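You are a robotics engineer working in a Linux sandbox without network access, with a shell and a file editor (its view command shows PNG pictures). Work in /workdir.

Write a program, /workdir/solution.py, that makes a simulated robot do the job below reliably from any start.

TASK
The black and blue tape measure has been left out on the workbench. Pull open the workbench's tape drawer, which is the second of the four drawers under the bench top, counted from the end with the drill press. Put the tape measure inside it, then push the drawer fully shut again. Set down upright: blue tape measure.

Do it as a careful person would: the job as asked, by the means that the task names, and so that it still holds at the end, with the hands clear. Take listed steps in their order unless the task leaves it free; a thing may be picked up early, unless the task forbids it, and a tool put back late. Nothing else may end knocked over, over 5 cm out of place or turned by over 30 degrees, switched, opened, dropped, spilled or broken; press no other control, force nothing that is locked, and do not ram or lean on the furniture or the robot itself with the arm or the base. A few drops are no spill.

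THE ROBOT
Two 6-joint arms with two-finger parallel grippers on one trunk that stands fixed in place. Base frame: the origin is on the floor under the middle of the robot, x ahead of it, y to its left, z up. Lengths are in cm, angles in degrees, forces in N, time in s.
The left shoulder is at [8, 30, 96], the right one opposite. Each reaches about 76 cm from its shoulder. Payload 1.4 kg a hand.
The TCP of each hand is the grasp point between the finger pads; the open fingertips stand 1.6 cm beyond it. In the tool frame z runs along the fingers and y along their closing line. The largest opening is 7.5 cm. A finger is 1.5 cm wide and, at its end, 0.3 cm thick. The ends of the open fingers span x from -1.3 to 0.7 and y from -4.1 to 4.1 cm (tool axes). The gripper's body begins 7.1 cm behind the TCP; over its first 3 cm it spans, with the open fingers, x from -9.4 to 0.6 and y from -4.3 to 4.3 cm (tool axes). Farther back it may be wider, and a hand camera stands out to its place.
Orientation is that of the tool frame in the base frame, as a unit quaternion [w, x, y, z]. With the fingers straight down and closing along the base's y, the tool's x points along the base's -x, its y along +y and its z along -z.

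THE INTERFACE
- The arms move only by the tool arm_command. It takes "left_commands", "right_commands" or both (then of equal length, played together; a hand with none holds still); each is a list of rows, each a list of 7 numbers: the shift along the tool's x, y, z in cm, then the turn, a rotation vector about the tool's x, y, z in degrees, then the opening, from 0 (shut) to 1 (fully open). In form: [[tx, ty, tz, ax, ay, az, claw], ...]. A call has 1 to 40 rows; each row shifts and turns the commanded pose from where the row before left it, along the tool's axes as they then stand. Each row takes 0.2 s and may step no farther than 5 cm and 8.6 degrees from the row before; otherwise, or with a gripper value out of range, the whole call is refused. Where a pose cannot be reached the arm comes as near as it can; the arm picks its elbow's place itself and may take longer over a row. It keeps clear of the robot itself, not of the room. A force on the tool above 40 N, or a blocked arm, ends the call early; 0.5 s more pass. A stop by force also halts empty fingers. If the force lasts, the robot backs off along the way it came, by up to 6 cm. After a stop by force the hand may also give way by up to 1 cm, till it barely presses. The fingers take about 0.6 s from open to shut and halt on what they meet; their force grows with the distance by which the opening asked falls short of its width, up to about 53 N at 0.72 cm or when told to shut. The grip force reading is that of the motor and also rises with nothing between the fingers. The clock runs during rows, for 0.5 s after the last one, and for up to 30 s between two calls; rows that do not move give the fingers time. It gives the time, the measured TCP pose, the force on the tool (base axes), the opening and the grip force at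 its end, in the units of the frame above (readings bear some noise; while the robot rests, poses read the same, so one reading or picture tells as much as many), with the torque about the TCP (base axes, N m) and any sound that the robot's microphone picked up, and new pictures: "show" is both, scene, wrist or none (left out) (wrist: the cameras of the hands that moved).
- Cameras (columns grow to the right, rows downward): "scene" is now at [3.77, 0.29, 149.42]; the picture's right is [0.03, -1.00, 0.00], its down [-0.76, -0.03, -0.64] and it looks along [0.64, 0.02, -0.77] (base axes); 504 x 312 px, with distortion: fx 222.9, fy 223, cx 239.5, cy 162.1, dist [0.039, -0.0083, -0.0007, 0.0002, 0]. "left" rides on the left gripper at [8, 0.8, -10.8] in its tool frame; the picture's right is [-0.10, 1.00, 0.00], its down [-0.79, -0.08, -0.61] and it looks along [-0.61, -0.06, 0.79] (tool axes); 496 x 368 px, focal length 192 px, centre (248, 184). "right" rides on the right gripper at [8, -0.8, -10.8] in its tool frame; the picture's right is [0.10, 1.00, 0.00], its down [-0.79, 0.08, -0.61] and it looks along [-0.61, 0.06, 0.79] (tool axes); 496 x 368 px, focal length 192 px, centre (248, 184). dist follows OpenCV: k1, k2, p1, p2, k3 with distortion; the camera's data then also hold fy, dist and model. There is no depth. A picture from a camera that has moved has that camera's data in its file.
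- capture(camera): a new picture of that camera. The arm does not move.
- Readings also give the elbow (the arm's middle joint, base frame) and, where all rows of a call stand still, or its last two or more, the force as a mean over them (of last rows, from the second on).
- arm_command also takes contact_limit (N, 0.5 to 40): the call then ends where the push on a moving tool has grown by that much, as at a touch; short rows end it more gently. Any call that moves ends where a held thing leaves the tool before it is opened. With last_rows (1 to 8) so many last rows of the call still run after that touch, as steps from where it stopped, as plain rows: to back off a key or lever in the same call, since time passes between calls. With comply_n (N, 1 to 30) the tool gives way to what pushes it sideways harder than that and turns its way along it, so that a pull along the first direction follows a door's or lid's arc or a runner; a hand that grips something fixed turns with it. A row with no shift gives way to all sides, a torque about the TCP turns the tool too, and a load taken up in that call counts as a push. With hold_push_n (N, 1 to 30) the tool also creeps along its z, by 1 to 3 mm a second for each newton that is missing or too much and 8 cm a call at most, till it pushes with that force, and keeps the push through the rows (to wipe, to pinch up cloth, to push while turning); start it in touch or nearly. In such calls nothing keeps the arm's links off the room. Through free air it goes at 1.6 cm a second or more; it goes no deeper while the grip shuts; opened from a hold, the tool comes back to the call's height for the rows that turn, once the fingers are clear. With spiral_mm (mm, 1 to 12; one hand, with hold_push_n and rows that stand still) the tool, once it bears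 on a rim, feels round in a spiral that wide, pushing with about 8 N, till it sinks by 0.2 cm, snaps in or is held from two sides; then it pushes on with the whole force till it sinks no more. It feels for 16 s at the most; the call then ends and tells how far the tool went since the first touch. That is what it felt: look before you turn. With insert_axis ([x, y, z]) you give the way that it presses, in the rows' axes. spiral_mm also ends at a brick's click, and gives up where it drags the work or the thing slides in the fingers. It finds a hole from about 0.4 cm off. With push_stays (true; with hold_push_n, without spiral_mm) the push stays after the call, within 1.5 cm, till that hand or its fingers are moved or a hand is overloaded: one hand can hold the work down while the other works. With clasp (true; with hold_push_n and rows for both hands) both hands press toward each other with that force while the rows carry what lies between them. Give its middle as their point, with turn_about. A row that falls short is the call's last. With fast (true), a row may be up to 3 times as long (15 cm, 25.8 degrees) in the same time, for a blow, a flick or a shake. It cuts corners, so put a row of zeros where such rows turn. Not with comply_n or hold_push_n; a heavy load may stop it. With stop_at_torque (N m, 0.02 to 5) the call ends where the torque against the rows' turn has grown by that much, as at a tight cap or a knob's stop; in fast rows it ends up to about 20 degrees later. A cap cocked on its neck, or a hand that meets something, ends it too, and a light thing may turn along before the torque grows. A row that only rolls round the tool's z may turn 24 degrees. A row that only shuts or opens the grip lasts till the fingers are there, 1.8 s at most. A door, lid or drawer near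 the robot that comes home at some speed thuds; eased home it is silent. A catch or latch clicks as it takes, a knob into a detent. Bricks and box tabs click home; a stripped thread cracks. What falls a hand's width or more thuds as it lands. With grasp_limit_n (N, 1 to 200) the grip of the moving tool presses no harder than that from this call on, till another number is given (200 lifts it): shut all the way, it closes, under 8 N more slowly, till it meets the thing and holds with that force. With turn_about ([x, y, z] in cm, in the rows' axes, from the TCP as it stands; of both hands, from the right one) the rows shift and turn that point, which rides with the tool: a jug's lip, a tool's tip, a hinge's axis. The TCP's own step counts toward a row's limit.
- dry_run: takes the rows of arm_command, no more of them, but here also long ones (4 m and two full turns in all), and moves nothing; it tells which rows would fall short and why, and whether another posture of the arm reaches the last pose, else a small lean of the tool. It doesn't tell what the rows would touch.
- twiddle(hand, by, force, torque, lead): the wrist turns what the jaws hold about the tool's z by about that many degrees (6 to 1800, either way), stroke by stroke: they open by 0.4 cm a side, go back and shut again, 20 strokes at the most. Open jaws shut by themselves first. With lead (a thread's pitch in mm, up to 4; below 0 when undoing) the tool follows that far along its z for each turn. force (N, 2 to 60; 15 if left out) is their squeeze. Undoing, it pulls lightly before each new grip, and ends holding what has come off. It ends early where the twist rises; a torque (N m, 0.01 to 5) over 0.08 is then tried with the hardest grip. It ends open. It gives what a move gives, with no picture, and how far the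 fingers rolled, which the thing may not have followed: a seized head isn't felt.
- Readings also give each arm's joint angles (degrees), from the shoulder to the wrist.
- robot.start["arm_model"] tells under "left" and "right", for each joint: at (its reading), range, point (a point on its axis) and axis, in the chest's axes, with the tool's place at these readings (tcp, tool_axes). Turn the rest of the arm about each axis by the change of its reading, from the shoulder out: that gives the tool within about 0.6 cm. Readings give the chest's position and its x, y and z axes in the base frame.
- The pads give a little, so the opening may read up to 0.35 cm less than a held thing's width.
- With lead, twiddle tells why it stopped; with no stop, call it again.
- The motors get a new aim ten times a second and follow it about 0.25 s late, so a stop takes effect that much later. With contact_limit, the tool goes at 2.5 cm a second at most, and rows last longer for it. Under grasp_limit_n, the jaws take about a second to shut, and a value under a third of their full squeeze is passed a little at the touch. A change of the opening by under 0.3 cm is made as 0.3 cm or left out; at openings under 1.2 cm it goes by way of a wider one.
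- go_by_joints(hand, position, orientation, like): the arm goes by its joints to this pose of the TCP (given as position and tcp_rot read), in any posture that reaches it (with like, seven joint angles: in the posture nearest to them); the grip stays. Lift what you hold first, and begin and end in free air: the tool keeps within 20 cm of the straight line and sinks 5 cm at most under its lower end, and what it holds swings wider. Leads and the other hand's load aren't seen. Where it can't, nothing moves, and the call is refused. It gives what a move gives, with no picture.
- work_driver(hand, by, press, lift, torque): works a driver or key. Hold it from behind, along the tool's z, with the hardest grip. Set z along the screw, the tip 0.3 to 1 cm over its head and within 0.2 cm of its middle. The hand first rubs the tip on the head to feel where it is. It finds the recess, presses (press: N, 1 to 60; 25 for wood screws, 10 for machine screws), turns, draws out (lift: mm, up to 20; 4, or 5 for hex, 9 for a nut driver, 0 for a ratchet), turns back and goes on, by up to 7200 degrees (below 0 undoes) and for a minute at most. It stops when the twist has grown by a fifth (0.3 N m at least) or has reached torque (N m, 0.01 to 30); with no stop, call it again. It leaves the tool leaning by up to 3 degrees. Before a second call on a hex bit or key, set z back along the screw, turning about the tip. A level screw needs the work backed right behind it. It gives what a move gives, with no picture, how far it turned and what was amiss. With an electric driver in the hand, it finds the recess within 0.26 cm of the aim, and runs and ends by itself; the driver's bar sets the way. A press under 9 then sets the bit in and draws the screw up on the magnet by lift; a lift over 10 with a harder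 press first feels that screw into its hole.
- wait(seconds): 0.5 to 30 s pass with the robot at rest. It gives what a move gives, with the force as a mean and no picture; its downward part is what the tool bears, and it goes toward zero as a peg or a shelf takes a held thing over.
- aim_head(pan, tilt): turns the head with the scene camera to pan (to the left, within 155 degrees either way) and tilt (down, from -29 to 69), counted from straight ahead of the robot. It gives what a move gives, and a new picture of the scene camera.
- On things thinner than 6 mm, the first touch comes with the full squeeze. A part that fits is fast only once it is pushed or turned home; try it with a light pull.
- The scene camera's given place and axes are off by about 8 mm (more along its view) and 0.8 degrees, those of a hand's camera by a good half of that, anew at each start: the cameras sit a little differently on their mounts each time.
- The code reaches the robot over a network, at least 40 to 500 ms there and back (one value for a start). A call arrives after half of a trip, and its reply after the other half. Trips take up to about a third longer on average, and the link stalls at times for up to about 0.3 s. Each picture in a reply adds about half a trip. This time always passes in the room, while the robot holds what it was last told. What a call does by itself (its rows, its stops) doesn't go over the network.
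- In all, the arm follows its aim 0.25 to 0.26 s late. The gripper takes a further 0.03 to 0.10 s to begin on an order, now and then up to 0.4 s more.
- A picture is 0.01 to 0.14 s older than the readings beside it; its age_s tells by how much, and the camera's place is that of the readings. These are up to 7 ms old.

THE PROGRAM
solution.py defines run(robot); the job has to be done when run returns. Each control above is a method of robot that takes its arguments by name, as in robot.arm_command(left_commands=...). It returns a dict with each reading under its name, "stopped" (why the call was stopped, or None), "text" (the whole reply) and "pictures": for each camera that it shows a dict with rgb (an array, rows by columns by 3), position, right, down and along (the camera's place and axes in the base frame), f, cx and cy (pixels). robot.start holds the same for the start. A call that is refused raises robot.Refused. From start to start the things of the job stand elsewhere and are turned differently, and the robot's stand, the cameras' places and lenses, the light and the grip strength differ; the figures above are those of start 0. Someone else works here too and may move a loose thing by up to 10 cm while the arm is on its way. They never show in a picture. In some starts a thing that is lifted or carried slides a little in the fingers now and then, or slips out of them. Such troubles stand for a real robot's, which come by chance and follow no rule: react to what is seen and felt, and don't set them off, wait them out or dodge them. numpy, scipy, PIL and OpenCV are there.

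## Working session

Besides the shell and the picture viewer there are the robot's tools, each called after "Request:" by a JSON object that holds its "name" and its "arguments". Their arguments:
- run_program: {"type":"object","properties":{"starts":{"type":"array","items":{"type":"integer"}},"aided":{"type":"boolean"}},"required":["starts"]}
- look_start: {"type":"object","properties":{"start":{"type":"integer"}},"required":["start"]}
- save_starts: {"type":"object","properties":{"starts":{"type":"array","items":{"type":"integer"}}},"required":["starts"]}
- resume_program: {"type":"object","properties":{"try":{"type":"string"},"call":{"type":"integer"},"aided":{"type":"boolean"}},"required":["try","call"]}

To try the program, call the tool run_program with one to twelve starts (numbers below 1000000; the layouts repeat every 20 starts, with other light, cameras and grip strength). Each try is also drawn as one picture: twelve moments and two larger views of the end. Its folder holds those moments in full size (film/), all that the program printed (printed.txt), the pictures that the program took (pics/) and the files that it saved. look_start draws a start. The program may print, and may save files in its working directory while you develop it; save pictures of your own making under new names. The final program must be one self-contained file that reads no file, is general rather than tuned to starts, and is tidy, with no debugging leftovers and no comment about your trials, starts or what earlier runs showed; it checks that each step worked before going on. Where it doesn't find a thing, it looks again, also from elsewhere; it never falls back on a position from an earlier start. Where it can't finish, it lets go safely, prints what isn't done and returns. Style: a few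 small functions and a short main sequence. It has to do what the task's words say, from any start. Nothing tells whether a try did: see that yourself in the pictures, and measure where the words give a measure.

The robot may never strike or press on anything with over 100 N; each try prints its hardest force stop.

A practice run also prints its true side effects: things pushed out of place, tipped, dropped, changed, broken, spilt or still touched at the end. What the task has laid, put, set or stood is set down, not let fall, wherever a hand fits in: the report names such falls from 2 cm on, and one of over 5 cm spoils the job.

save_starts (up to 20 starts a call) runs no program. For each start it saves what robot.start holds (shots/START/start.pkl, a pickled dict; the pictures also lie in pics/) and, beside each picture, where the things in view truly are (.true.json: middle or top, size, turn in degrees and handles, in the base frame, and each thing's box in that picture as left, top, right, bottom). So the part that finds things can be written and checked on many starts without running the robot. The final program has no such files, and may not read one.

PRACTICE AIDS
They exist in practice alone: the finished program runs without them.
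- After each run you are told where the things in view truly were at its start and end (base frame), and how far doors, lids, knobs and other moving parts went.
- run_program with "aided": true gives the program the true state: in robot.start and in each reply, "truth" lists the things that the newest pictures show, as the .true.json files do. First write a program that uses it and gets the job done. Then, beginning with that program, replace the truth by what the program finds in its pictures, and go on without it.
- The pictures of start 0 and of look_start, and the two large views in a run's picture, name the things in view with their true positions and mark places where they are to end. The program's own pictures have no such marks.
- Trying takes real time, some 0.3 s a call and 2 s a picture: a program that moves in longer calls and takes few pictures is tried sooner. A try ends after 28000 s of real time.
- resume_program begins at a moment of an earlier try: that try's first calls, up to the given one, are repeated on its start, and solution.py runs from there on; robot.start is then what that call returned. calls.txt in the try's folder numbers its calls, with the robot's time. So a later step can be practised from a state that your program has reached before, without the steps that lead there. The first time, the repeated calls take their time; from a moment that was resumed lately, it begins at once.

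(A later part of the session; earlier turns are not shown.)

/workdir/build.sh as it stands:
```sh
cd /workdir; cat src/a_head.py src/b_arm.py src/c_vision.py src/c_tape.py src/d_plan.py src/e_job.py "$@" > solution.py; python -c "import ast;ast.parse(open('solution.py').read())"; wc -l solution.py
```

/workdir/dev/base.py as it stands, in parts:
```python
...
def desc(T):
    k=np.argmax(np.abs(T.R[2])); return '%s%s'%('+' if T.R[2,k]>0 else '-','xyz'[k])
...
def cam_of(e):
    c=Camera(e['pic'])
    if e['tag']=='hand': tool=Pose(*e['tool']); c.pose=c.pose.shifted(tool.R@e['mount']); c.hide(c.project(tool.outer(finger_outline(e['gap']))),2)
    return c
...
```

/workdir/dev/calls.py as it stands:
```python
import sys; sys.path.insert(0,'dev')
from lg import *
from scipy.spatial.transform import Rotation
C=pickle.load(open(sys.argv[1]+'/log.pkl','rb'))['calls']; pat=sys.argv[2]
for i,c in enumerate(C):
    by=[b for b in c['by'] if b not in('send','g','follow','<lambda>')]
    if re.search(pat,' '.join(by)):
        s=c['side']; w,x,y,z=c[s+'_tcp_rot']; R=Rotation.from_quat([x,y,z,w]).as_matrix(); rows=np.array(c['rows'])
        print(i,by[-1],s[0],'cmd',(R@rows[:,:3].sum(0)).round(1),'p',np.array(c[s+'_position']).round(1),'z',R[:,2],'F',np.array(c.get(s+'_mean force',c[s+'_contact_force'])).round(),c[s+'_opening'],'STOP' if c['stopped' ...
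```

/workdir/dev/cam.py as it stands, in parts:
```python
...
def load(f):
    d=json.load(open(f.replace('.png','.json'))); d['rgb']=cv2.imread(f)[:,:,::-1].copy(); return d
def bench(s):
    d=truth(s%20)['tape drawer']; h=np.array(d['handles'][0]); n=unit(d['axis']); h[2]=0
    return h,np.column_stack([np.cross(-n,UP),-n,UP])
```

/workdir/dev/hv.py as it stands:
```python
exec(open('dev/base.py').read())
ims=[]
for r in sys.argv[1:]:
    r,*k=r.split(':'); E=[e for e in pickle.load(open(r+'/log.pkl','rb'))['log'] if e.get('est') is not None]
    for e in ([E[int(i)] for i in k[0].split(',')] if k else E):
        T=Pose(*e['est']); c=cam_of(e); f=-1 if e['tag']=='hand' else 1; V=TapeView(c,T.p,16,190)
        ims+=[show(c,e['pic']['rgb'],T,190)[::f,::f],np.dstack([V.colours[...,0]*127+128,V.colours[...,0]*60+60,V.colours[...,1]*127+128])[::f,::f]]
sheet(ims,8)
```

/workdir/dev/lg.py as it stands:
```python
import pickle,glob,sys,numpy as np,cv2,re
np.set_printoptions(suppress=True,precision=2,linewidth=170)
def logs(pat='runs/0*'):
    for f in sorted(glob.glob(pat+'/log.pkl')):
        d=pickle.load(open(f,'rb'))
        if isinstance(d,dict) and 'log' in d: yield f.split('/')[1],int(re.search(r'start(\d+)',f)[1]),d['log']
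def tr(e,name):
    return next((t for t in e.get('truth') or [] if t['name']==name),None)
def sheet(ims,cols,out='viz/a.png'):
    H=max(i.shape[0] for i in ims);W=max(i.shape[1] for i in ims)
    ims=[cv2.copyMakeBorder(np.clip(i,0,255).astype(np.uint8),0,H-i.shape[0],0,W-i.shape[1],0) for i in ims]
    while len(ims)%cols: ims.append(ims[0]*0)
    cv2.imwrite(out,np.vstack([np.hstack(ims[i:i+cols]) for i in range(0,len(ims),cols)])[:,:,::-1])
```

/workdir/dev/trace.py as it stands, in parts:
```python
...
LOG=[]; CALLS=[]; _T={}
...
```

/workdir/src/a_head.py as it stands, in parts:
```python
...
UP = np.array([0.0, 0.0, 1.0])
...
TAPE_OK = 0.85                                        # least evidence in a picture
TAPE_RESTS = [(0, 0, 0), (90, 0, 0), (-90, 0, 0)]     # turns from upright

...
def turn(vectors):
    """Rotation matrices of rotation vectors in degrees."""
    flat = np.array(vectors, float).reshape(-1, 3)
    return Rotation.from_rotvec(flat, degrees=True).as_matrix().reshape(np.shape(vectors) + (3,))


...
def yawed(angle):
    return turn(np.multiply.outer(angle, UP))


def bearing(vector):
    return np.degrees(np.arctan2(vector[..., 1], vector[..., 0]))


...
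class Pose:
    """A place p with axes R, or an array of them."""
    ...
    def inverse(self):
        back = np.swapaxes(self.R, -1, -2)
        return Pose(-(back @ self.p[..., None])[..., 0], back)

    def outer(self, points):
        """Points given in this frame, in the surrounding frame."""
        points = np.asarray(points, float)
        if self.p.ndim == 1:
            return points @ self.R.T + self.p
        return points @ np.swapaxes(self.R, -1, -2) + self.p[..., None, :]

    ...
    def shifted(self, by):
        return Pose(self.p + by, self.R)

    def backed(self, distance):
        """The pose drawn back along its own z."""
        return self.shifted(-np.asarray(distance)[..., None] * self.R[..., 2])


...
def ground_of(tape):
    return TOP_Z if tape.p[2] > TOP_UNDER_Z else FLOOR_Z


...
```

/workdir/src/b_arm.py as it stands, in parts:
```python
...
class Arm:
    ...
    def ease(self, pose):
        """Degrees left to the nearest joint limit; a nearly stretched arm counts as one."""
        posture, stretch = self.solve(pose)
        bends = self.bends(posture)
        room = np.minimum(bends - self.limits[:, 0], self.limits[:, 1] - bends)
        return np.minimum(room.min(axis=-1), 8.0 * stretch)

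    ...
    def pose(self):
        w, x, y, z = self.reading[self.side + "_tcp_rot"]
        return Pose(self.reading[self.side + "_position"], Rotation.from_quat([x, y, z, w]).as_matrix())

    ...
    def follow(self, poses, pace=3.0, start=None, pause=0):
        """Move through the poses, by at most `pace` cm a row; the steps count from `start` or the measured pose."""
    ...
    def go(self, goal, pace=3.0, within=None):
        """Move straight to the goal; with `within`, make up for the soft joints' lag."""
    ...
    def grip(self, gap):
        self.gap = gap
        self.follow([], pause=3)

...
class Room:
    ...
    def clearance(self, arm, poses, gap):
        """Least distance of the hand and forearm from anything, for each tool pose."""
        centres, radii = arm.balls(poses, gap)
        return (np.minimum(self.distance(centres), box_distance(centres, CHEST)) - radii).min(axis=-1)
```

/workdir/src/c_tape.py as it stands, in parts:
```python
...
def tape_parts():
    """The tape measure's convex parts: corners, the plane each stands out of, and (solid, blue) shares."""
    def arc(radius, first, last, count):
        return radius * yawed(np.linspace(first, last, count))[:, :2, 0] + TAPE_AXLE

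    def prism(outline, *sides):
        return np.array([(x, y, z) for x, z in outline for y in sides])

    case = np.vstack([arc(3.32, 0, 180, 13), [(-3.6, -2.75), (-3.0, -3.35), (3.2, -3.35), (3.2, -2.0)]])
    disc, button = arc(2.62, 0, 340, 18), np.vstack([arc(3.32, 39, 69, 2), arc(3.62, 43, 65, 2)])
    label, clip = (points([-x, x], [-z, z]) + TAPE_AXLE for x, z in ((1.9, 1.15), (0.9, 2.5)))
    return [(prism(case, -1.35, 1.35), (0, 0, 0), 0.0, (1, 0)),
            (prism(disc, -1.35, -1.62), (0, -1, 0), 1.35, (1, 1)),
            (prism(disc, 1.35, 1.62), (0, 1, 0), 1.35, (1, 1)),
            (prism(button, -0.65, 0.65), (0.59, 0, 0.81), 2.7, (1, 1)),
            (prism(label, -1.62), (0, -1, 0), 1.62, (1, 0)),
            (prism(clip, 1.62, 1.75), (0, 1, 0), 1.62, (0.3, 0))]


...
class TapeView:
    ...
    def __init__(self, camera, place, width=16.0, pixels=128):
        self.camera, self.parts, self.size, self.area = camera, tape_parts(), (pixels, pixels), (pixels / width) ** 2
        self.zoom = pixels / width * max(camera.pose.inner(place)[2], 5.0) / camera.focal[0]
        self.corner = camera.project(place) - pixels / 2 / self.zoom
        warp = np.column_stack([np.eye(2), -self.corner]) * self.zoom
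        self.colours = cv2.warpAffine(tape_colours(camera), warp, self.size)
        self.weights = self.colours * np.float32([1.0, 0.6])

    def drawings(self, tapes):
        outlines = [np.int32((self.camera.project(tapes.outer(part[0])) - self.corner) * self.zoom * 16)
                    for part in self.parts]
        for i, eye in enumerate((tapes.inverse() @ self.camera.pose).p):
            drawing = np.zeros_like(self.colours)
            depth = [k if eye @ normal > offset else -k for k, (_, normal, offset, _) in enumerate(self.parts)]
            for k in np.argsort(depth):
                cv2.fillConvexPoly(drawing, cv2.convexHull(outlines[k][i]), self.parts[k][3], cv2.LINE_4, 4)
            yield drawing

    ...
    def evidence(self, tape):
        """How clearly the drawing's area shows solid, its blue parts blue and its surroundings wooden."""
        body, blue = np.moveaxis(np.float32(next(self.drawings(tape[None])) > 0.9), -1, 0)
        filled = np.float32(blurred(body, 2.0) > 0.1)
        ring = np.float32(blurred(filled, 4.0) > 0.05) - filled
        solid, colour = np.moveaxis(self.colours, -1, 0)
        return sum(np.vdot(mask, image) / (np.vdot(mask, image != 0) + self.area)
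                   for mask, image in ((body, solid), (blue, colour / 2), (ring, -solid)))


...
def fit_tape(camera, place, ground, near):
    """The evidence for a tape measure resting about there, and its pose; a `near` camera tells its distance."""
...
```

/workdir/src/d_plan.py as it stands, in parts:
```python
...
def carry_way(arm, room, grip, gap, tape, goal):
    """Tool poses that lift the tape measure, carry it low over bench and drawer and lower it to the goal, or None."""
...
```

```bash
cd /workdir && head -24 runs/023_start39/printed.txt; python dev/calls.py runs/023_start39 'carry|set_down|take_tape|withdraw' | head -16; python dev/hv.py runs/023_start39:4,5,6,7,8,9,10,11
```

```text
S [51.1,-22.1,93.3] +z y-56 b[19.1,6.4,93.3]
P right 16.6 tilt24 goal [46.2,-7.4,78.8] +z y-44 b[12.,-7.4,78.8]
F 2.04 [50.7,-22.4,93.5] +z y-55
T 2.07 [-0.2,0.3,0.2]
T 1.97 [0.,-0.2,-0.2]
grip 3.18
right arm stopped: stopped in row 8 (right hand): the held thing left the tool; the commanded pose is now the measured one
down [45.5,-10.3,98.1]
the tape measure slipped out of the fingers; looking again
S [49.4,-14.,77.] -y y4 b[14.5,-0.4,77.]
F 1.95 [49.5,-14.1,76.7] -y y-1
P right 13.5 tilt32 goal [58.1,-23.1,91.6] -y y31 b[15.,12.2,91.6]
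F 1.78 [48.6,-14.3,76.8] -y y2
T 1.68 [0.,-0.2,0.3]
T 1.45 [-0.,-0.,0.1]
grip 7.17
down [58.7,-23.3,93.3]
S [59.8,-22.5,91.6] -y y14 b[13.4,13.,91.6]
F 2.08 [59.6,-22.3,90.9] -y y23
P right 14.2 tilt56 goal [58.1,-23.1,93.3] +z y-149 b[15.,12.2,93.3]
F 2.14 [59.3,-23.5,91.5] +y y-58
P right 12.8 tilt36 goal [53.8,-23.2,93.3] +z y31 b[18.,9.2,93.3]
F 2.00 [59.6,-22.4,90.9] -y y24
P right 14.7 tilt33 goal [58.1,-23.1,93.3] +z y-149 b[15.,12.2,93.3]
19 go r cmd [ 2.7  0.  -2.8] p [ 49.5 -20.6 100. ] z [ 0.36 -0.3  -0.88] F [ 2. -0.  2.] 5.98  
20 go r cmd [-0.4  0.1 -0.4] p [ 49.4 -20.5  99.8] z [ 0.35 -0.3  -0.89] F [ 0. -1.  1.] 5.98  
21 go r cmd [-0.2 -0.  -0.2] p [ 49.2 -20.4  99.6] z [ 0.35 -0.3  -0.89] F [1. 1. 0.] 5.98  
22 go r cmd [ 0.4 -0.9 -3. ] p [ 49.4 -21.1  96.4] z [ 0.26 -0.34 -0.9 ] F [-9. -3. -4.] 5.98  
23 go r cmd [ 0.4 -0.2  0.2] p [ 49.8 -21.1  96.4] z [ 0.26 -0.35 -0.9 ] F [-6. -2. -2.] 5.98  
24 go r cmd [ 0.  -0.3 -0.1] p [ 50.  -21.5  96.4] z [ 0.26 -0.35 -0.9 ] F [6. 3. 3.] 5.98  
25 go r cmd [ 0.5 -0.8 -2.3] p [ 50.6 -22.4  94.6] z [ 0.25 -0.35 -0.9 ] F [-2.  1.  1.] 5.98  
26 grip r cmd [0. 0. 0.] p [ 50.5 -22.4  94.5] z [ 0.25 -0.35 -0.9 ] F [-2.  0.  2.] 3.18  
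27 carry r cmd [-0.8 -0.1  2.6] p [ 49.6 -22.5  95.2] z [ 0.24 -0.33 -0.91] F [ 9.  2. -2.] 3.18  
28 carry r cmd [-4.2 14.8 -6.6] p [ 45.5 -10.3  98.1] z [ 0.37 -0.25 -0.89] F [0. 0. 0.] 0.0 STOP 
29 grip r cmd [0. 0. 0.] p [ 45.5 -10.3  98.1] z [ 0.37 -0.25 -0.89] F [-0. -1. -0.] 5.98  
30 withdraw r cmd [-0.8 -0.5  9.9] p [ 45.3 -10.4 108.6] z [ 0.52 -0.17 -0.84] F [-6. -5. -6.] 5.98  
31 travel r cmd [-16.5 -35.1   3.2] p [ 26.3 -44.8 108.3] z [ 0.27 -0.26 -0.93] F [ 4. -1.  2.] 5.98  
33 withdraw r cmd [-0.9 -0.5  9.9] p [44.6 -8.9 97.3] z [ 0.46 -0.32 -0.83] F [-1. -1. -3.] 7.49  
34 withdraw r cmd [-0.9 -0.5  9.9] p [ 44.5  -9.  108.6] z [ 0.6  -0.24 -0.76] F [-5. -6. -6.] 7.49  
35 travel r cmd [-30.7 -27.9  -5.9] p [ 26.1 -44.8 107.9] z [ 0.28 -0.25 -0.93] F [ 3. -0.  3.] 7.49  
```

View /workdir/viz/a.png

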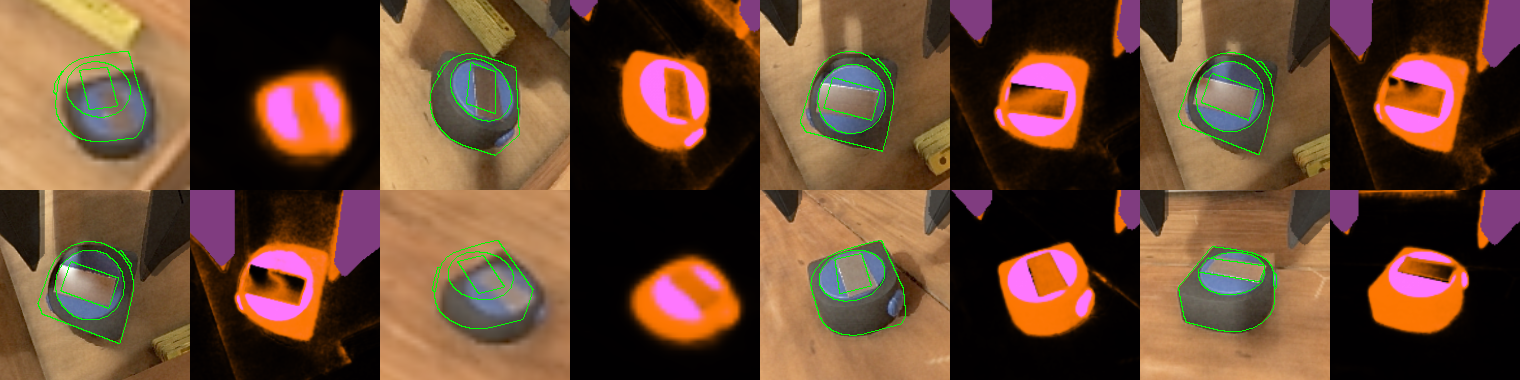

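```bash
cd /workdir && python - <<'EOF'
def sub(path, old, new):
    s=open(path).read(); assert s.count(old)==1,(path,old,s.count(old)); open(path,'w').write(s.replace(old,new))
C='src/c_tape.py'
s=open(C).read()
s=s.replace("0.0, (1, 0)),","0.0, (1, 0, 0)),").replace("(1, 1)),","(1, 1, 0)),").replace("1.62, (1, 0)),","1.62, (1, 0, 0)),").replace("(0.3, 0))]","(0, 0, 1))]")
s=s.replace("and (solid, blue) shares","and (solid, blue, shiny) shares")
open(C,'w').write(s)
sub(C,'''        self.weights = self.colours * np.float32([1.0, 0.6])
''','''        solid, blue = np.moveaxis(self.colours, -1, 0)
        self.weights = np.stack([solid, blue, 0.3 * solid + 0.7 * (solid != 0)], axis=-1)      # the clip mirrors anything
''')
sub(C,"np.zeros_like(self.colours)","np.zeros_like(self.weights)")
sub(C,"body, blue = np.moveaxis(np.float32(next(self.drawings(tape[None])) > 0.9), -1, 0)","body, blue, _ = np.moveaxis(next(self.drawings(tape[None])), -1, 0)")
sub(C,"np.stack([solid, blue, 0.3","np.stack([solid, BLUE_WEIGHT * blue, 0.3")
sub('src/a_head.py',"TAPE_RESTS =","BLUE_WEIGHT = 0.6\nTAPE_RESTS =")
EOF
cat > dev/tip.py <<'EOF'

# ---- development harness (aided runs only): after the first set-down the tape measure is pushed onto its side
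_carry=carry; _sd=set_down; _N=[0,0]; _rng=np.random.default_rng()
def carry(plan,error):
    _N[0]+=1
    if _N[0]>1: return _carry(plan,error)
    arm=plan.arm; room=_T['room']; G=plan.way[-1]@plan.grip.inverse()
    if _rng.random()<0.25: arm.follow(plan.way[:1],1.0); return
    for k in range(30):
        g=Pose(G.p+room.bench.R@[_rng.uniform(-5,1),_rng.uniform(-3,3),0],yawed(_rng.uniform(-70,70))@G.R)
        way=carry_way(arm,room,plan.grip,plan.gap,plan.way[0]@plan.grip.inverse(),g)
        if way and room.clearance(arm,way[-1:],plan.gap)[0]>1.5: plan=plan._replace(way=way); break
    _carry(plan,error)
def set_down(arm,gap):
    _sd(arm,gap); _N[1]+=1
    if _N[1]>1: return
    room=_T['room']; P=arm.pose.shifted(2.3*UP); arm.go(P,within=.4)
    O=[P.shifted(s*4.6*P.R[:,1]*[1,1,0]) for s in _rng.permutation([-1,1])]
    O=[o for o in O if arm.ease(o)>3 and room.clearance(arm,o[None],gap)[0]>0.8]
    if O: arm.go(O[0],pace=2.5)
    print('TIPPED',len(O))
_sv=survey
def survey(robot,arms,room):
    r=_sv(robot,arms,room); t=next((t for t in LOG[-1]['truth'] or [] if t['name']=='tape measure'),None)
    if t: print('  true',t['centre'],t['yaw'],t['tilt'])
    return r
EOF
cat > dev/t34.py <<'EOF'
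exec(open('dev/base.py').read())
E=[e for e in pickle.load(open('runs/023_start39/log.pkl','rb'))['log'] if e.get('est') is not None]
for BLUE_WEIGHT in (0.6,1.0,1.5):
  out=[]
  for i in (5,6,7,8,10,11,12,13,14,17):
    e=E[i]
    if e['tag']!='hand': continue
    T=Pose(*e['est']); ev,F=fit_tape(cam_of(e),T.p,ground_of(T),True); out.append('%s%.0f'%(desc(F),bearing(F.R[:,0])))
  print(BLUE_WEIGHT,*out)
EOF
python dev/t34.py; python - <<'EOF'
import pickle
L=pickle.load(open('/workdir/runs/018_start18/log.pkl','rb'))['log']
print([t for t in L[-3]['truth'] if t['name']=='tape measure'], [ [t for t in e['truth'] if t['name']=='tape measure'] for e in L[9:13]])
EOF
```

```text
0.6 +y-81 +y-81 +y-82 +y-83 +y-59 +y-58 +y-58 +y-58 +y-61 +y-58
1.0 +y-80 +y-81 +y-82 +y-83 +y-59 +y-58 +y-58 +y-58 +y-60 +y-58
1.5 +y-81 +y-81 +y-82 +y-82 +y-59 +y-59 +y-57 +y-59 +y-60 +y-56
[{'name': 'tape measure', 'centre': [42.0, -16.8, 78.7], 'size': [7.2, 3.2, 6.7], 'yaw': 164.0, 'tilt': 1, 'foot_top_z': [75.4, 82.1]}] [[{'name': 'tape measure', 'centre': [51.5, -31.8, 93.3], 'size': [7.2, 3.2, 6.7], 'yaw': -48.0, 'tilt': 1, 'foot_top_z': [90.0, 96.7]}], [{'name': 'tape measure', 'centre': [51.5, -31.8, 93.3], 'size': [7.2, 3.2, 6.7], 'yaw': -48.0, 'tilt': 1, 'foot_top_z': [90.0, 96.7]}], [{'name': 'tape measure', 'centre': [51.5, -31.8, 93.3], 'size': [7.2, 3.2, 6.7], 'yaw': -48.0, 'tilt': 1, 'foot_top_z': [90.0, 96.7]}], [{'name': 'tape measure', 'centre': [51.5, -31.8, 93.3], 'size': [7.2, 3.2, 6.7], 'yaw': -48.0, 'tilt': 1, 'foot_top_z': [90.0, 96.7]}]]
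```

```bash
cd /workdir && sed -i 's/^BLUE_WEIGHT = 0.6/BLUE_WEIGHT = 0.8/' src/a_head.py && sh build.sh dev/trace.py dev/tip.py
```

```text
1285 solution.py
```

Request:
{"name": "run_program", "arguments": {"starts": [1,3,5,6,8,10], "aided": true}}

```text
start 1: the program ran to its end; ended at 145 s after 82 calls; force stops 0; side effects: none; picture: runs/024_start1/film.png
truly, at the start (base frame, cm): tape drawer middle [75.4, -27.0, 77.7], slid to 0.0 (shut 0.0, open 33.0); tape measure middle [55.5, -26.6, 93.3], turned -154.0 degrees; pine block middle [44.9, -40.7, 91.9], turned -135.0 degrees; pine block middle [49.9, -45.6, 91.9], turned -135.0 degrees; pine block middle [54.8, -50.6, 91.9], turned -135.0 degrees; rag drawer middle [41.8, -60.6, 77.7], slid to 0.0 (shut 0.0, open 33.0)
truly, at the end (base frame, cm): tape drawer middle [75.4, -27.0, 77.7], slid to -0.0 (shut 0.0, open 33.0); chuck guard middle [39.6, -65.1, 117.5], turned to 100.0 degrees (shut 0.0, open 100.0); pine block middle [44.9, -40.7, 91.9], turned -135.0 degrees; pine block middle [49.9, -45.6, 91.9], turned -135.0 degrees; pine block middle [54.8, -50.6, 91.9], turned -135.0 degrees; drill switch middle [38.3, -72.3, 128.4], turned to -0.0 degrees (shut 0.0, open 50.0); drill chuck middle [42.8, -76.7, 116.1], turned to 0.0 degrees (shut 0.0, open 360.0); drill quill middle [42.8, -76.7, 120.9], slid to -0.0 (shut 0.0, open 5.5); rag drawer middle [41.8, -60.6, 77.7], slid to 0.0 (shut 0.0, open 33.0); drill speed dial middle [51.7, -76.3, 129.0], turned to -0.0 degrees (shut 0.0, open 120.0)
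truly, parts that move: tape drawer slides from 0 (shut) to 330 (open) mm: 0 at the start, 0 to 289.1 on the way, -0 at the end; rag drawer slides from 0 (shut) to 330 (open) mm: 0 at the start, 0 to 0 on the way, 0 at the end; chuck guard turns from 0 (shut) to 100 (open) degrees: 100 at the start, 100 to 100 on the way, 100 at the end; drill switch turns from 0 (shut) to 50 (open) degrees: -0 at the start, -0 to -0 on the way, -0 at the end; drill chuck turns from 0 (shut) to 360 (open) degrees: 0 at the start, 0 to 0 on the way, 0 at the end; drill quill slides from 0 (shut) to 55 (open) mm: -0 at the start, -0 to -0 on the way, -0 at the end; drill speed dial turns from 0 (shut) to 120 (open) degrees: -0 at the start, -0 to -0 on the way, -0 at the end; ultrasonic bath timer knob turns from 0 (shut) to 270 (open) degrees: 0 at the start, 0 to 0 on the way, 0 at the end
S [54.5,-27.1,93.3] +z y-151 b[14.,7.8,93.3]
  true [55.5, -26.6, 93.3] -154.0 1
P right 16.5 tilt24 goal [45.1,-15.1,78.8] +z y136 b[12.,-7.3,78.8]
F 1.82 [55.6,-25.9,92.1] +z y-156
T 1.86 [0.2,-0.1,0.3]
T 1.84 [0.1,-0.1,0.]
grip 3.19
down [49.,-11.8,79.]
TIPPED 1
S [44.9,-12.4,78.8] +z y109 b[10.2,-9.3,78.8]
  true [46.0, -12.0, 78.7] 110.0 1
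Done: the tape measure stands in the shut drawer.

start 3: the program ran to its end; ended at 137 s after 76 calls; force stops 0; side effects: none; picture: runs/024_start3/film.png
truly, at the start (base frame, cm): tape drawer middle [68.4, -27.0, 77.7], slid to 0.0 (shut 0.0, open 33.0); tape measure middle [52.7, -26.5, 93.3], turned 176.0 degrees; pine block middle [37.8, -40.7, 91.9], turned -135.0 degrees; pine block middle [42.8, -45.6, 91.9], turned -135.0 degrees; pine block middle [47.7, -50.6, 91.9], turned -135.0 degrees; rag drawer middle [34.8, -60.6, 77.7], slid to 0.0 (shut 0.0, open 33.0)
truly, at the end (base frame, cm): tape drawer middle [68.4, -27.0, 77.7], slid to -0.0 (shut 0.0, open 33.0); pine block middle [37.8, -40.7, 91.9], turned -135.0 degrees; chuck guard middle [32.6, -65.1, 117.5], turned to 100.0 degrees (shut 0.0, open 100.0); pine block middle [42.8, -45.6, 91.9], turned -135.0 degrees; pine block middle [47.7, -50.6, 91.9], turned -135.0 degrees; drill chuck middle [35.7, -76.7, 116.1], turned to 0.0 degrees (shut 0.0, open 360.0); drill quill middle [35.7, -76.7, 120.9], slid to -0.0 (shut 0.0, open 5.5); rag drawer middle [34.8, -60.6, 77.7], slid to 0.0 (shut 0.0, open 33.0); drill speed dial middle [44.6, -76.3, 129.0], turned to -0.0 degrees (shut 0.0, open 120.0)
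truly, parts that move: tape drawer slides from 0 (shut) to 330 (open) mm: 0 at the start, 0 to 269.4 on the way, -0 at the end; rag drawer slides from 0 (shut) to 330 (open) mm: 0 at the start, 0 to 0 on the way, 0 at the end; chuck guard turns from 0 (shut) to 100 (open) degrees: 100 at the start, 100 to 100 on the way, 100 at the end; drill chuck turns from 0 (shut) to 360 (open) degrees: 0 at the start, 0 to 0 on the way, 0 at the end; drill quill slides from 0 (shut) to 55 (open) mm: -0 at the start, -0 to -0 on the way, -0 at the end; drill speed dial turns from 0 (shut) to 120 (open) degrees: -0 at the start, -0 to -0 on the way, -0 at the end; drill switch turns from 0 (shut) to 50 (open) degrees: -0 at the start, -0 to -0 on the way, -0 at the end; ultrasonic bath timer knob turns from 0 (shut) to 270 (open) degrees: 0 at the start, 0 to 0 on the way, 0 at the end
S [52.1,-26.2,93.3] +z y179 b[11.,10.6,93.3]
  true [52.7, -26.5, 93.3] 176.0 1
P right 15.9 tilt16 goal [37.3,-12.6,78.8] +z y164 b[12.,-9.5,78.8]
F 1.87 [51.8,-26.8,92.5] +z y171
T 1.92 [-0.,-0.2,0.7]
T 1.97 [0.2,0.2,-0.]
grip 3.18
down [39.9,-12.6,82.8]
TIPPED 2
S [39.7,-12.1,78.8] +z y127 b[10.,-8.3,78.8]
  true [39.7, -12.4, 78.7] 127.0 1
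Done: the tape measure stands in the shut drawer.

start 5: the program ran to its end; ended at 160 s after 81 calls; force stops 0; side effects: none; picture: runs/024_start5/film.png
truly, at the start (base frame, cm): tape drawer middle [75.4, -27.0, 77.7], slid to 0.0 (shut 0.0, open 33.0); tape measure middle [52.4, -30.9, 93.3], turned 26.0 degrees; pine block middle [44.9, -40.7, 91.9], turned -135.0 degrees; pine block middle [49.9, -45.6, 91.9], turned -135.0 degrees; pine block middle [54.8, -50.6, 91.9], turned -135.0 degrees; rag drawer middle [41.8, -60.6, 77.7], slid to 0.0 (shut 0.0, open 33.0)
truly, at the end (base frame, cm): tape drawer middle [75.4, -27.0, 77.7], slid to -0.0 (shut 0.0, open 33.0); chuck guard middle [39.6, -65.1, 117.5], turned to 100.0 degrees (shut 0.0, open 100.0); pine block middle [44.9, -40.7, 91.9], turned -135.0 degrees; pine block middle [49.9, -45.6, 91.9], turned -135.0 degrees; pine block middle [54.8, -50.6, 91.9], turned -135.0 degrees; drill chuck middle [42.8, -76.7, 116.1], turned to 0.0 degrees (shut 0.0, open 360.0); drill quill middle [42.8, -76.7, 120.9], slid to -0.0 (shut 0.0, open 5.5); rag drawer middle [41.8, -60.6, 77.7], slid to 0.0 (shut 0.0, open 33.0); drill speed dial middle [51.7, -76.3, 129.0], turned to 0.0 degrees (shut 0.0, open 120.0)
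truly, parts that move: tape drawer slides from 0 (shut) to 330 (open) mm: 0 at the start, 0 to 289.6 on the way, -0 at the end; rag drawer slides from 0 (shut) to 330 (open) mm: 0 at the start, 0 to 0 on the way, 0 at the end; chuck guard turns from 0 (shut) to 100 (open) degrees: 100 at the start, 100 to 100 on the way, 100 at the end; drill switch turns from 0 (shut) to 50 (open) degrees: -0 at the start, -0 to -0 on the way, -0 at the end; drill chuck turns from 0 (shut) to 360 (open) degrees: 0 at the start, 0 to 0 on the way, 0 at the end; drill quill slides from 0 (shut) to 55 (open) mm: -0 at the start, -0 to -0 on the way, -0 at the end; ultrasonic bath timer knob turns from 0 (shut) to 270 (open) degrees: 0 at the start, 0 to 0 on the way, 0 at the end; ultrasonic bath power button slides from 0 (shut) to 2 (open) mm: -0 at the start, -0 to -0 on the way, -0 at the end
S [52.3,-30.8,93.3] +z y28 b[18.8,9.1,93.3]
  true [52.4, -30.9, 93.3] 26.0 1
P right 16.5 tilt24 goal [45.3,-14.5,78.8] +z y-44 b[12.,-7.3,78.8]
F 1.75 [51.9,-30.7,93.5] +z y30
T 1.72 [0.1,-0.1,-0.2]
T 1.68 [0.2,0.2,-0.4]
grip 3.18
down [47.1,-11.8,79.5]
TIPPED 1
S [43.3,-12.,78.8] +z y-89 b[11.6,-10.5,78.8]
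  true [44.1, -11.7, 78.7] -86.0 1
Done: the tape measure stands in the shut drawer.

start 6: the program ran to its end; ended at 149 s after 81 calls; force stops 0; side effects: none; picture: runs/024_start6/film.png
truly, at the start (base frame, cm): tape drawer middle [75.4, -19.9, 77.7], slid to 0.0 (shut 0.0, open 33.0); tape measure middle [51.0, -20.2, 93.3], turned -54.0 degrees; pine block middle [44.9, -33.6, 91.9], turned -135.0 degrees; pine block middle [49.9, -38.5, 91.9], turned -135.0 degrees; pine block middle [54.8, -43.5, 91.9], turned -135.0 degrees; rag drawer middle [41.8, -53.5, 77.7], slid to 0.0 (shut 0.0, open 33.0); chuck guard middle [39.6, -58.0, 117.5], turned to 100.0 degrees (shut 0.0, open 100.0)
truly, at the end (base frame, cm): tape drawer middle [75.4, -19.9, 77.7], slid to 0.02 (shut 0.0, open 33.0); chuck guard middle [39.6, -58.0, 117.5], turned to 100.0 degrees (shut 0.0, open 100.0); pine block middle [44.9, -33.6, 91.9], turned -135.0 degrees; pine block middle [49.9, -38.5, 91.9], turned -135.0 degrees; pine block middle [54.8, -43.5, 91.9], turned -135.0 degrees; drill chuck middle [42.8, -69.7, 116.1], turned to 0.0 degrees (shut 0.0, open 360.0); drill quill middle [42.8, -69.7, 120.9], slid to -0.0 (shut 0.0, open 5.5); rag drawer middle [41.8, -53.5, 77.7], slid to 0.0 (shut 0.0, open 33.0)
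truly, parts that move: tape drawer slides from 0 (shut) to 330 (open) mm: 0 at the start, 0 to 286 on the way, 0.2 at the end; rag drawer slides from 0 (shut) to 330 (open) mm: 0 at the start, 0 to 0 on the way, 0 at the end; chuck guard turns from 0 (shut) to 100 (open) degrees: 100 at the start, 100 to 100 on the way, 100 at the end; drill chuck turns from 0 (shut) to 360 (open) degrees: 0 at the start, 0 to 0 on the way, 0 at the end; drill quill slides from 0 (shut) to 55 (open) mm: -0 at the start, -0 to -0 on the way, -0 at the end; drill switch turns from 0 (shut) to 50 (open) degrees: -0 at the start, -0 to -0 on the way, -0 at the end; drill speed dial turns from 0 (shut) to 120 (open) degrees: -0 at the start, -0 to -0 on the way, -0 at the end; ultrasonic bath timer knob turns from 0 (shut) to 270 (open) degrees: 0 at the start, 0 to 0 on the way, 0 at the end
S [51.2,-20.6,93.3] +z y-52 b[17.7,5.9,93.4]
  true [51.0, -20.2, 93.3] -54.0 1
P right 16.7 tilt24 goal [45.5,-7.,78.8] +z y-44 b[12.,-7.6,78.8]
F 1.92 [52.2,-19.5,95.1] +z y-53
T 2.02 [-0.5,0.7,0.2]
T 2.03 [-0.2,0.1,-0.5]
grip 3.16
down [49.,-4.5,81.]
TIPPED 1
S [48.9,-7.,78.8] +z y-35 b[9.6,-5.2,78.8]
  true [48.8, -7.1, 78.7] -39.0 1
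Done: the tape measure stands in the shut drawer.

start 8: the program ran to its end; ended at 175 s after 103 calls; force stops 0; side effects: none; picture: runs/024_start8/film.png
truly, at the start (base frame, cm): tape drawer middle [71.9, -23.5, 77.7], slid to 0.0 (shut 0.0, open 33.0); tape measure middle [50.4, -27.4, 93.3], turned 136.0 degrees; pine block middle [41.4, -37.1, 91.9], turned -135.0 degrees; pine block middle [46.3, -42.1, 91.9], turned -135.0 degrees; pine block middle [51.3, -47.0, 91.9], turned -135.0 degrees; rag drawer middle [38.3, -57.0, 77.7], slid to 0.0 (shut 0.0, open 33.0)
truly, at the end (base frame, cm): tape drawer middle [71.9, -23.4, 77.7], slid to 0.01 (shut 0.0, open 33.0); chuck guard middle [36.1, -61.5, 117.5], turned to 100.0 degrees (shut 0.0, open 100.0); pine block middle [41.4, -37.1, 91.9], turned -135.0 degrees; pine block middle [46.3, -42.1, 91.9], turned -135.0 degrees; pine block middle [51.3, -47.0, 91.9], turned -135.0 degrees; drill quill middle [39.2, -73.2, 120.9], slid to -0.0 (shut 0.0, open 5.5); rag drawer middle [38.3, -57.0, 77.7], slid to 0.0 (shut 0.0, open 33.0)
truly, parts that move: tape drawer slides from 0 (shut) to 330 (open) mm: 0 at the start, 0 to 288.6 on the way, 0.1 at the end; rag drawer slides from 0 (shut) to 330 (open) mm: 0 at the start, 0 to 0 on the way, 0 at the end; chuck guard turns from 0 (shut) to 100 (open) degrees: 100 at the start, 100 to 100 on the way, 100 at the end; drill chuck turns from 0 (shut) to 360 (open) degrees: 0 at the start, 0 to 0 on the way, 0 at the end; drill switch turns from 0 (shut) to 50 (open) degrees: -0 at the start, -0 to -0 on the way, -0 at the end; drill quill slides from 0 (shut) to 55 (open) mm: -0 at the start, -0 to -0 on the way,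 -0 at the end; drill speed dial turns from 0 (shut) to 120 (open) degrees: 0 at the start, 0 to 0 on the way, 0 at the end; ultrasonic bath timer knob turns from 0 (shut) to 270 (open) degrees: 0 at the start, 0 to 0 on the way, 0 at the end
S [49.8,-27.3,93.3] +z y132 b[17.9,9.6,93.3]
  true [50.4, -27.4, 93.3] 136.0 1
P right 16.8 tilt24 goal [41.6,-10.7,78.7] +z y135 b[12.,-7.9,78.7]
F 2.05 [50.7,-27.4,93.3] +z y135
T 2.09 [-0.4,0.2,0.3]
T 2.01 [-0.,-0.2,-0.1]
grip 3.18
down [49.4,-27.2,94.2]
TIPPED 1
S [51.1,-25.2,93.3] +z y130 b[15.5,9.,93.3]
  true [51.6, -25.3, 93.3] 132.0 1
P right 16.8 tilt24 goal [41.6,-10.7,78.7] +z y135 b[12.,-7.9,78.7]
F 2.02 [52.2,-25.4,92.9] +z y132
T 2.11 [-0.5,0.2,0.5]
T 2.02 [-0.3,-0.,0.]
grip 3.17
down [41.9,-10.7,80.1]
S [41.4,-10.9,78.8] +z y131 b[12.3,-7.9,78.7]
  true [42.0, -11.0, 78.7] 134.0 1
Done: the tape measure stands in the shut drawer.

start 10: the program ran to its end; ended at 152 s after 78 calls; force stops 0; side effects: none; picture: runs/024_start10/film.png
truly, at the start (base frame, cm): tape drawer middle [71.9, -23.5, 77.7], slid to 0.0 (shut 0.0, open 33.0); tape measure middle [52.7, -25.5, 93.3], turned -71.0 degrees; pine block middle [41.4, -37.1, 91.9], turned -135.0 degrees; pine block middle [46.3, -42.1, 91.9], turned -135.0 degrees; pine block middle [51.3, -47.0, 91.9], turned -135.0 degrees; rag drawer middle [38.3, -57.0, 77.7], slid to 0.0 (shut 0.0, open 33.0)
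truly, at the end (base frame, cm): tape drawer middle [71.9, -23.5, 77.7], slid to -0.0 (shut 0.0, open 33.0); pine block middle [41.4, -37.1, 91.9], turned -135.0 degrees; pine block middle [46.3, -42.1, 91.9], turned -135.0 degrees; pine block middle [51.3, -47.0, 91.9], turned -135.0 degrees; rag drawer middle [38.3, -57.0, 77.7], slid to 0.0 (shut 0.0, open 33.0); drill quill middle [39.2, -73.2, 120.9], slid to -0.0 (shut 0.0, open 5.5); drill speed dial middle [48.1, -72.8, 129.0], turned to 0.0 degrees (shut 0.0, open 120.0)
truly, parts that move: tape drawer slides from 0 (shut) to 330 (open) mm: 0 at the start, 0 to 288.2 on the way, -0 at the end; rag drawer slides from 0 (shut) to 330 (open) mm: 0 at the start, 0 to 0 on the way, 0 at the end; chuck guard turns from 0 (shut) to 100 (open) degrees: 100 at the start, 100 to 100 on the way, 100 at the end; drill chuck turns from 0 (shut) to 360 (open) degrees: 0 at the start, 0 to 0 on the way, 0 at the end; drill switch turns from 0 (shut) to 50 (open) degrees: -0 at the start, -0 to -0 on the way, -0 at the end; drill quill slides from 0 (shut) to 55 (open) mm: -0 at the start, -0 to -0 on the way, -0 at the end; drill speed dial turns from 0 (shut) to 120 (open) degrees: 0 at the start, 0 to 0 on the way, 0 at the end; ultrasonic bath timer knob turns from 0 (shut) to 270 (open) degrees: 0 at the start, 0 to 0 on the way, 0 at the end
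S [51.8,-26.2,93.3] +z y-75 b[15.3,10.7,93.4]
  true [52.7, -25.5, 93.3] -71.0 1
P right 15.5 tilt24 goal [41.6,-11.4,78.8] +z y-45 b[12.,-7.1,78.8]
F 2.02 [53.1,-24.9,94.7] +z y-69
T 2.01 [-0.3,0.4,-0.2]
T 2.03 [0.,-0.4,-0.6]
grip 3.16
down [43.7,-9.4,80.6]
TIPPED 1
S [44.4,-10.2,78.8] +z y-2 b[9.2,-5.9,78.8]
  true [45.0, -9.9, 78.7] -11.0 1
Done: the tape measure stands in the shut drawer.
```

```bash
cd /workdir && cat > dev/tip.py <<'EOF'

# ---- development harness (aided runs only): the first carry ends with the tape measure on its side
_carry=carry; _N=[0]; _rng=np.random.default_rng()
def carry(plan,error):
    _N[0]+=1
    if _N[0]>1: return _carry(plan,error)
    arm=plan.arm; room=_T['room']; G=plan.way[-1]@plan.grip.inverse(); top=_rng.random()<0.2
    arm.follow(plan.way[:2],1.0); S=arm.pose@plan.grip.inverse(); O=None
    for z in ([95.5,97] if top else [83,85,87,89,92]):
        for k in range(60):
            p=S.p if top else room.bench.outer([_rng.uniform(6,15),_rng.uniform(-9,-2),0])
            o=Pose([*p[:2],z+error[2]],yawed(_rng.uniform(-60,60))@G.R@turn([_rng.choice([-1,1])*_rng.uniform(50,62),0,0]))@plan.grip
            if arm.ease(o)>5 and room.clearance(arm,o.shifted(np.outer([0,3,6],UP)),7.5).min()>1.5 and arm.ease(o.shifted((99-z)*UP))>2: O=o; break
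        if O: break
    if O: arm.go(O.shifted((99-z)*UP),pace=2); arm.go(O,pace=1.5,within=.8)
    arm.grip(7.5); arm.go(arm.pose.backed(4.0)); print('TIPPED',z,bool(O))
_sv=survey
def survey(robot,arms,room):
    r=_sv(robot,arms,room); t=next((t for t in LOG[-1]['truth'] or [] if t['name']=='tape measure'),None)
    if t: print('  true',t['centre'],t['yaw'],t['tilt'])
    return r
_wd=work_drawer
def work_drawer(h,room,goal): return _wd(h,room,goal) if goal else h
EOF
sh build.sh dev/trace.py dev/tip.py; grep -n "" runs/024_start1/calls.txt | sed -n '24,34p' | cut -c1-110
```

```text
1282 solution.py
24:24 44.0 s arm_command
25:25 44.9 s arm_command
26:26 45.0 s capture
27:27 50.8 s arm_command
28:28 51.9 s aim_head
29:29 58.6 s arm_command
30:30 58.7 s capture
31:31 60.2 s arm_command
32:32 61.0 s arm_command
33:33 61.8 s arm_command
34:34 62.5 s arm_command
```

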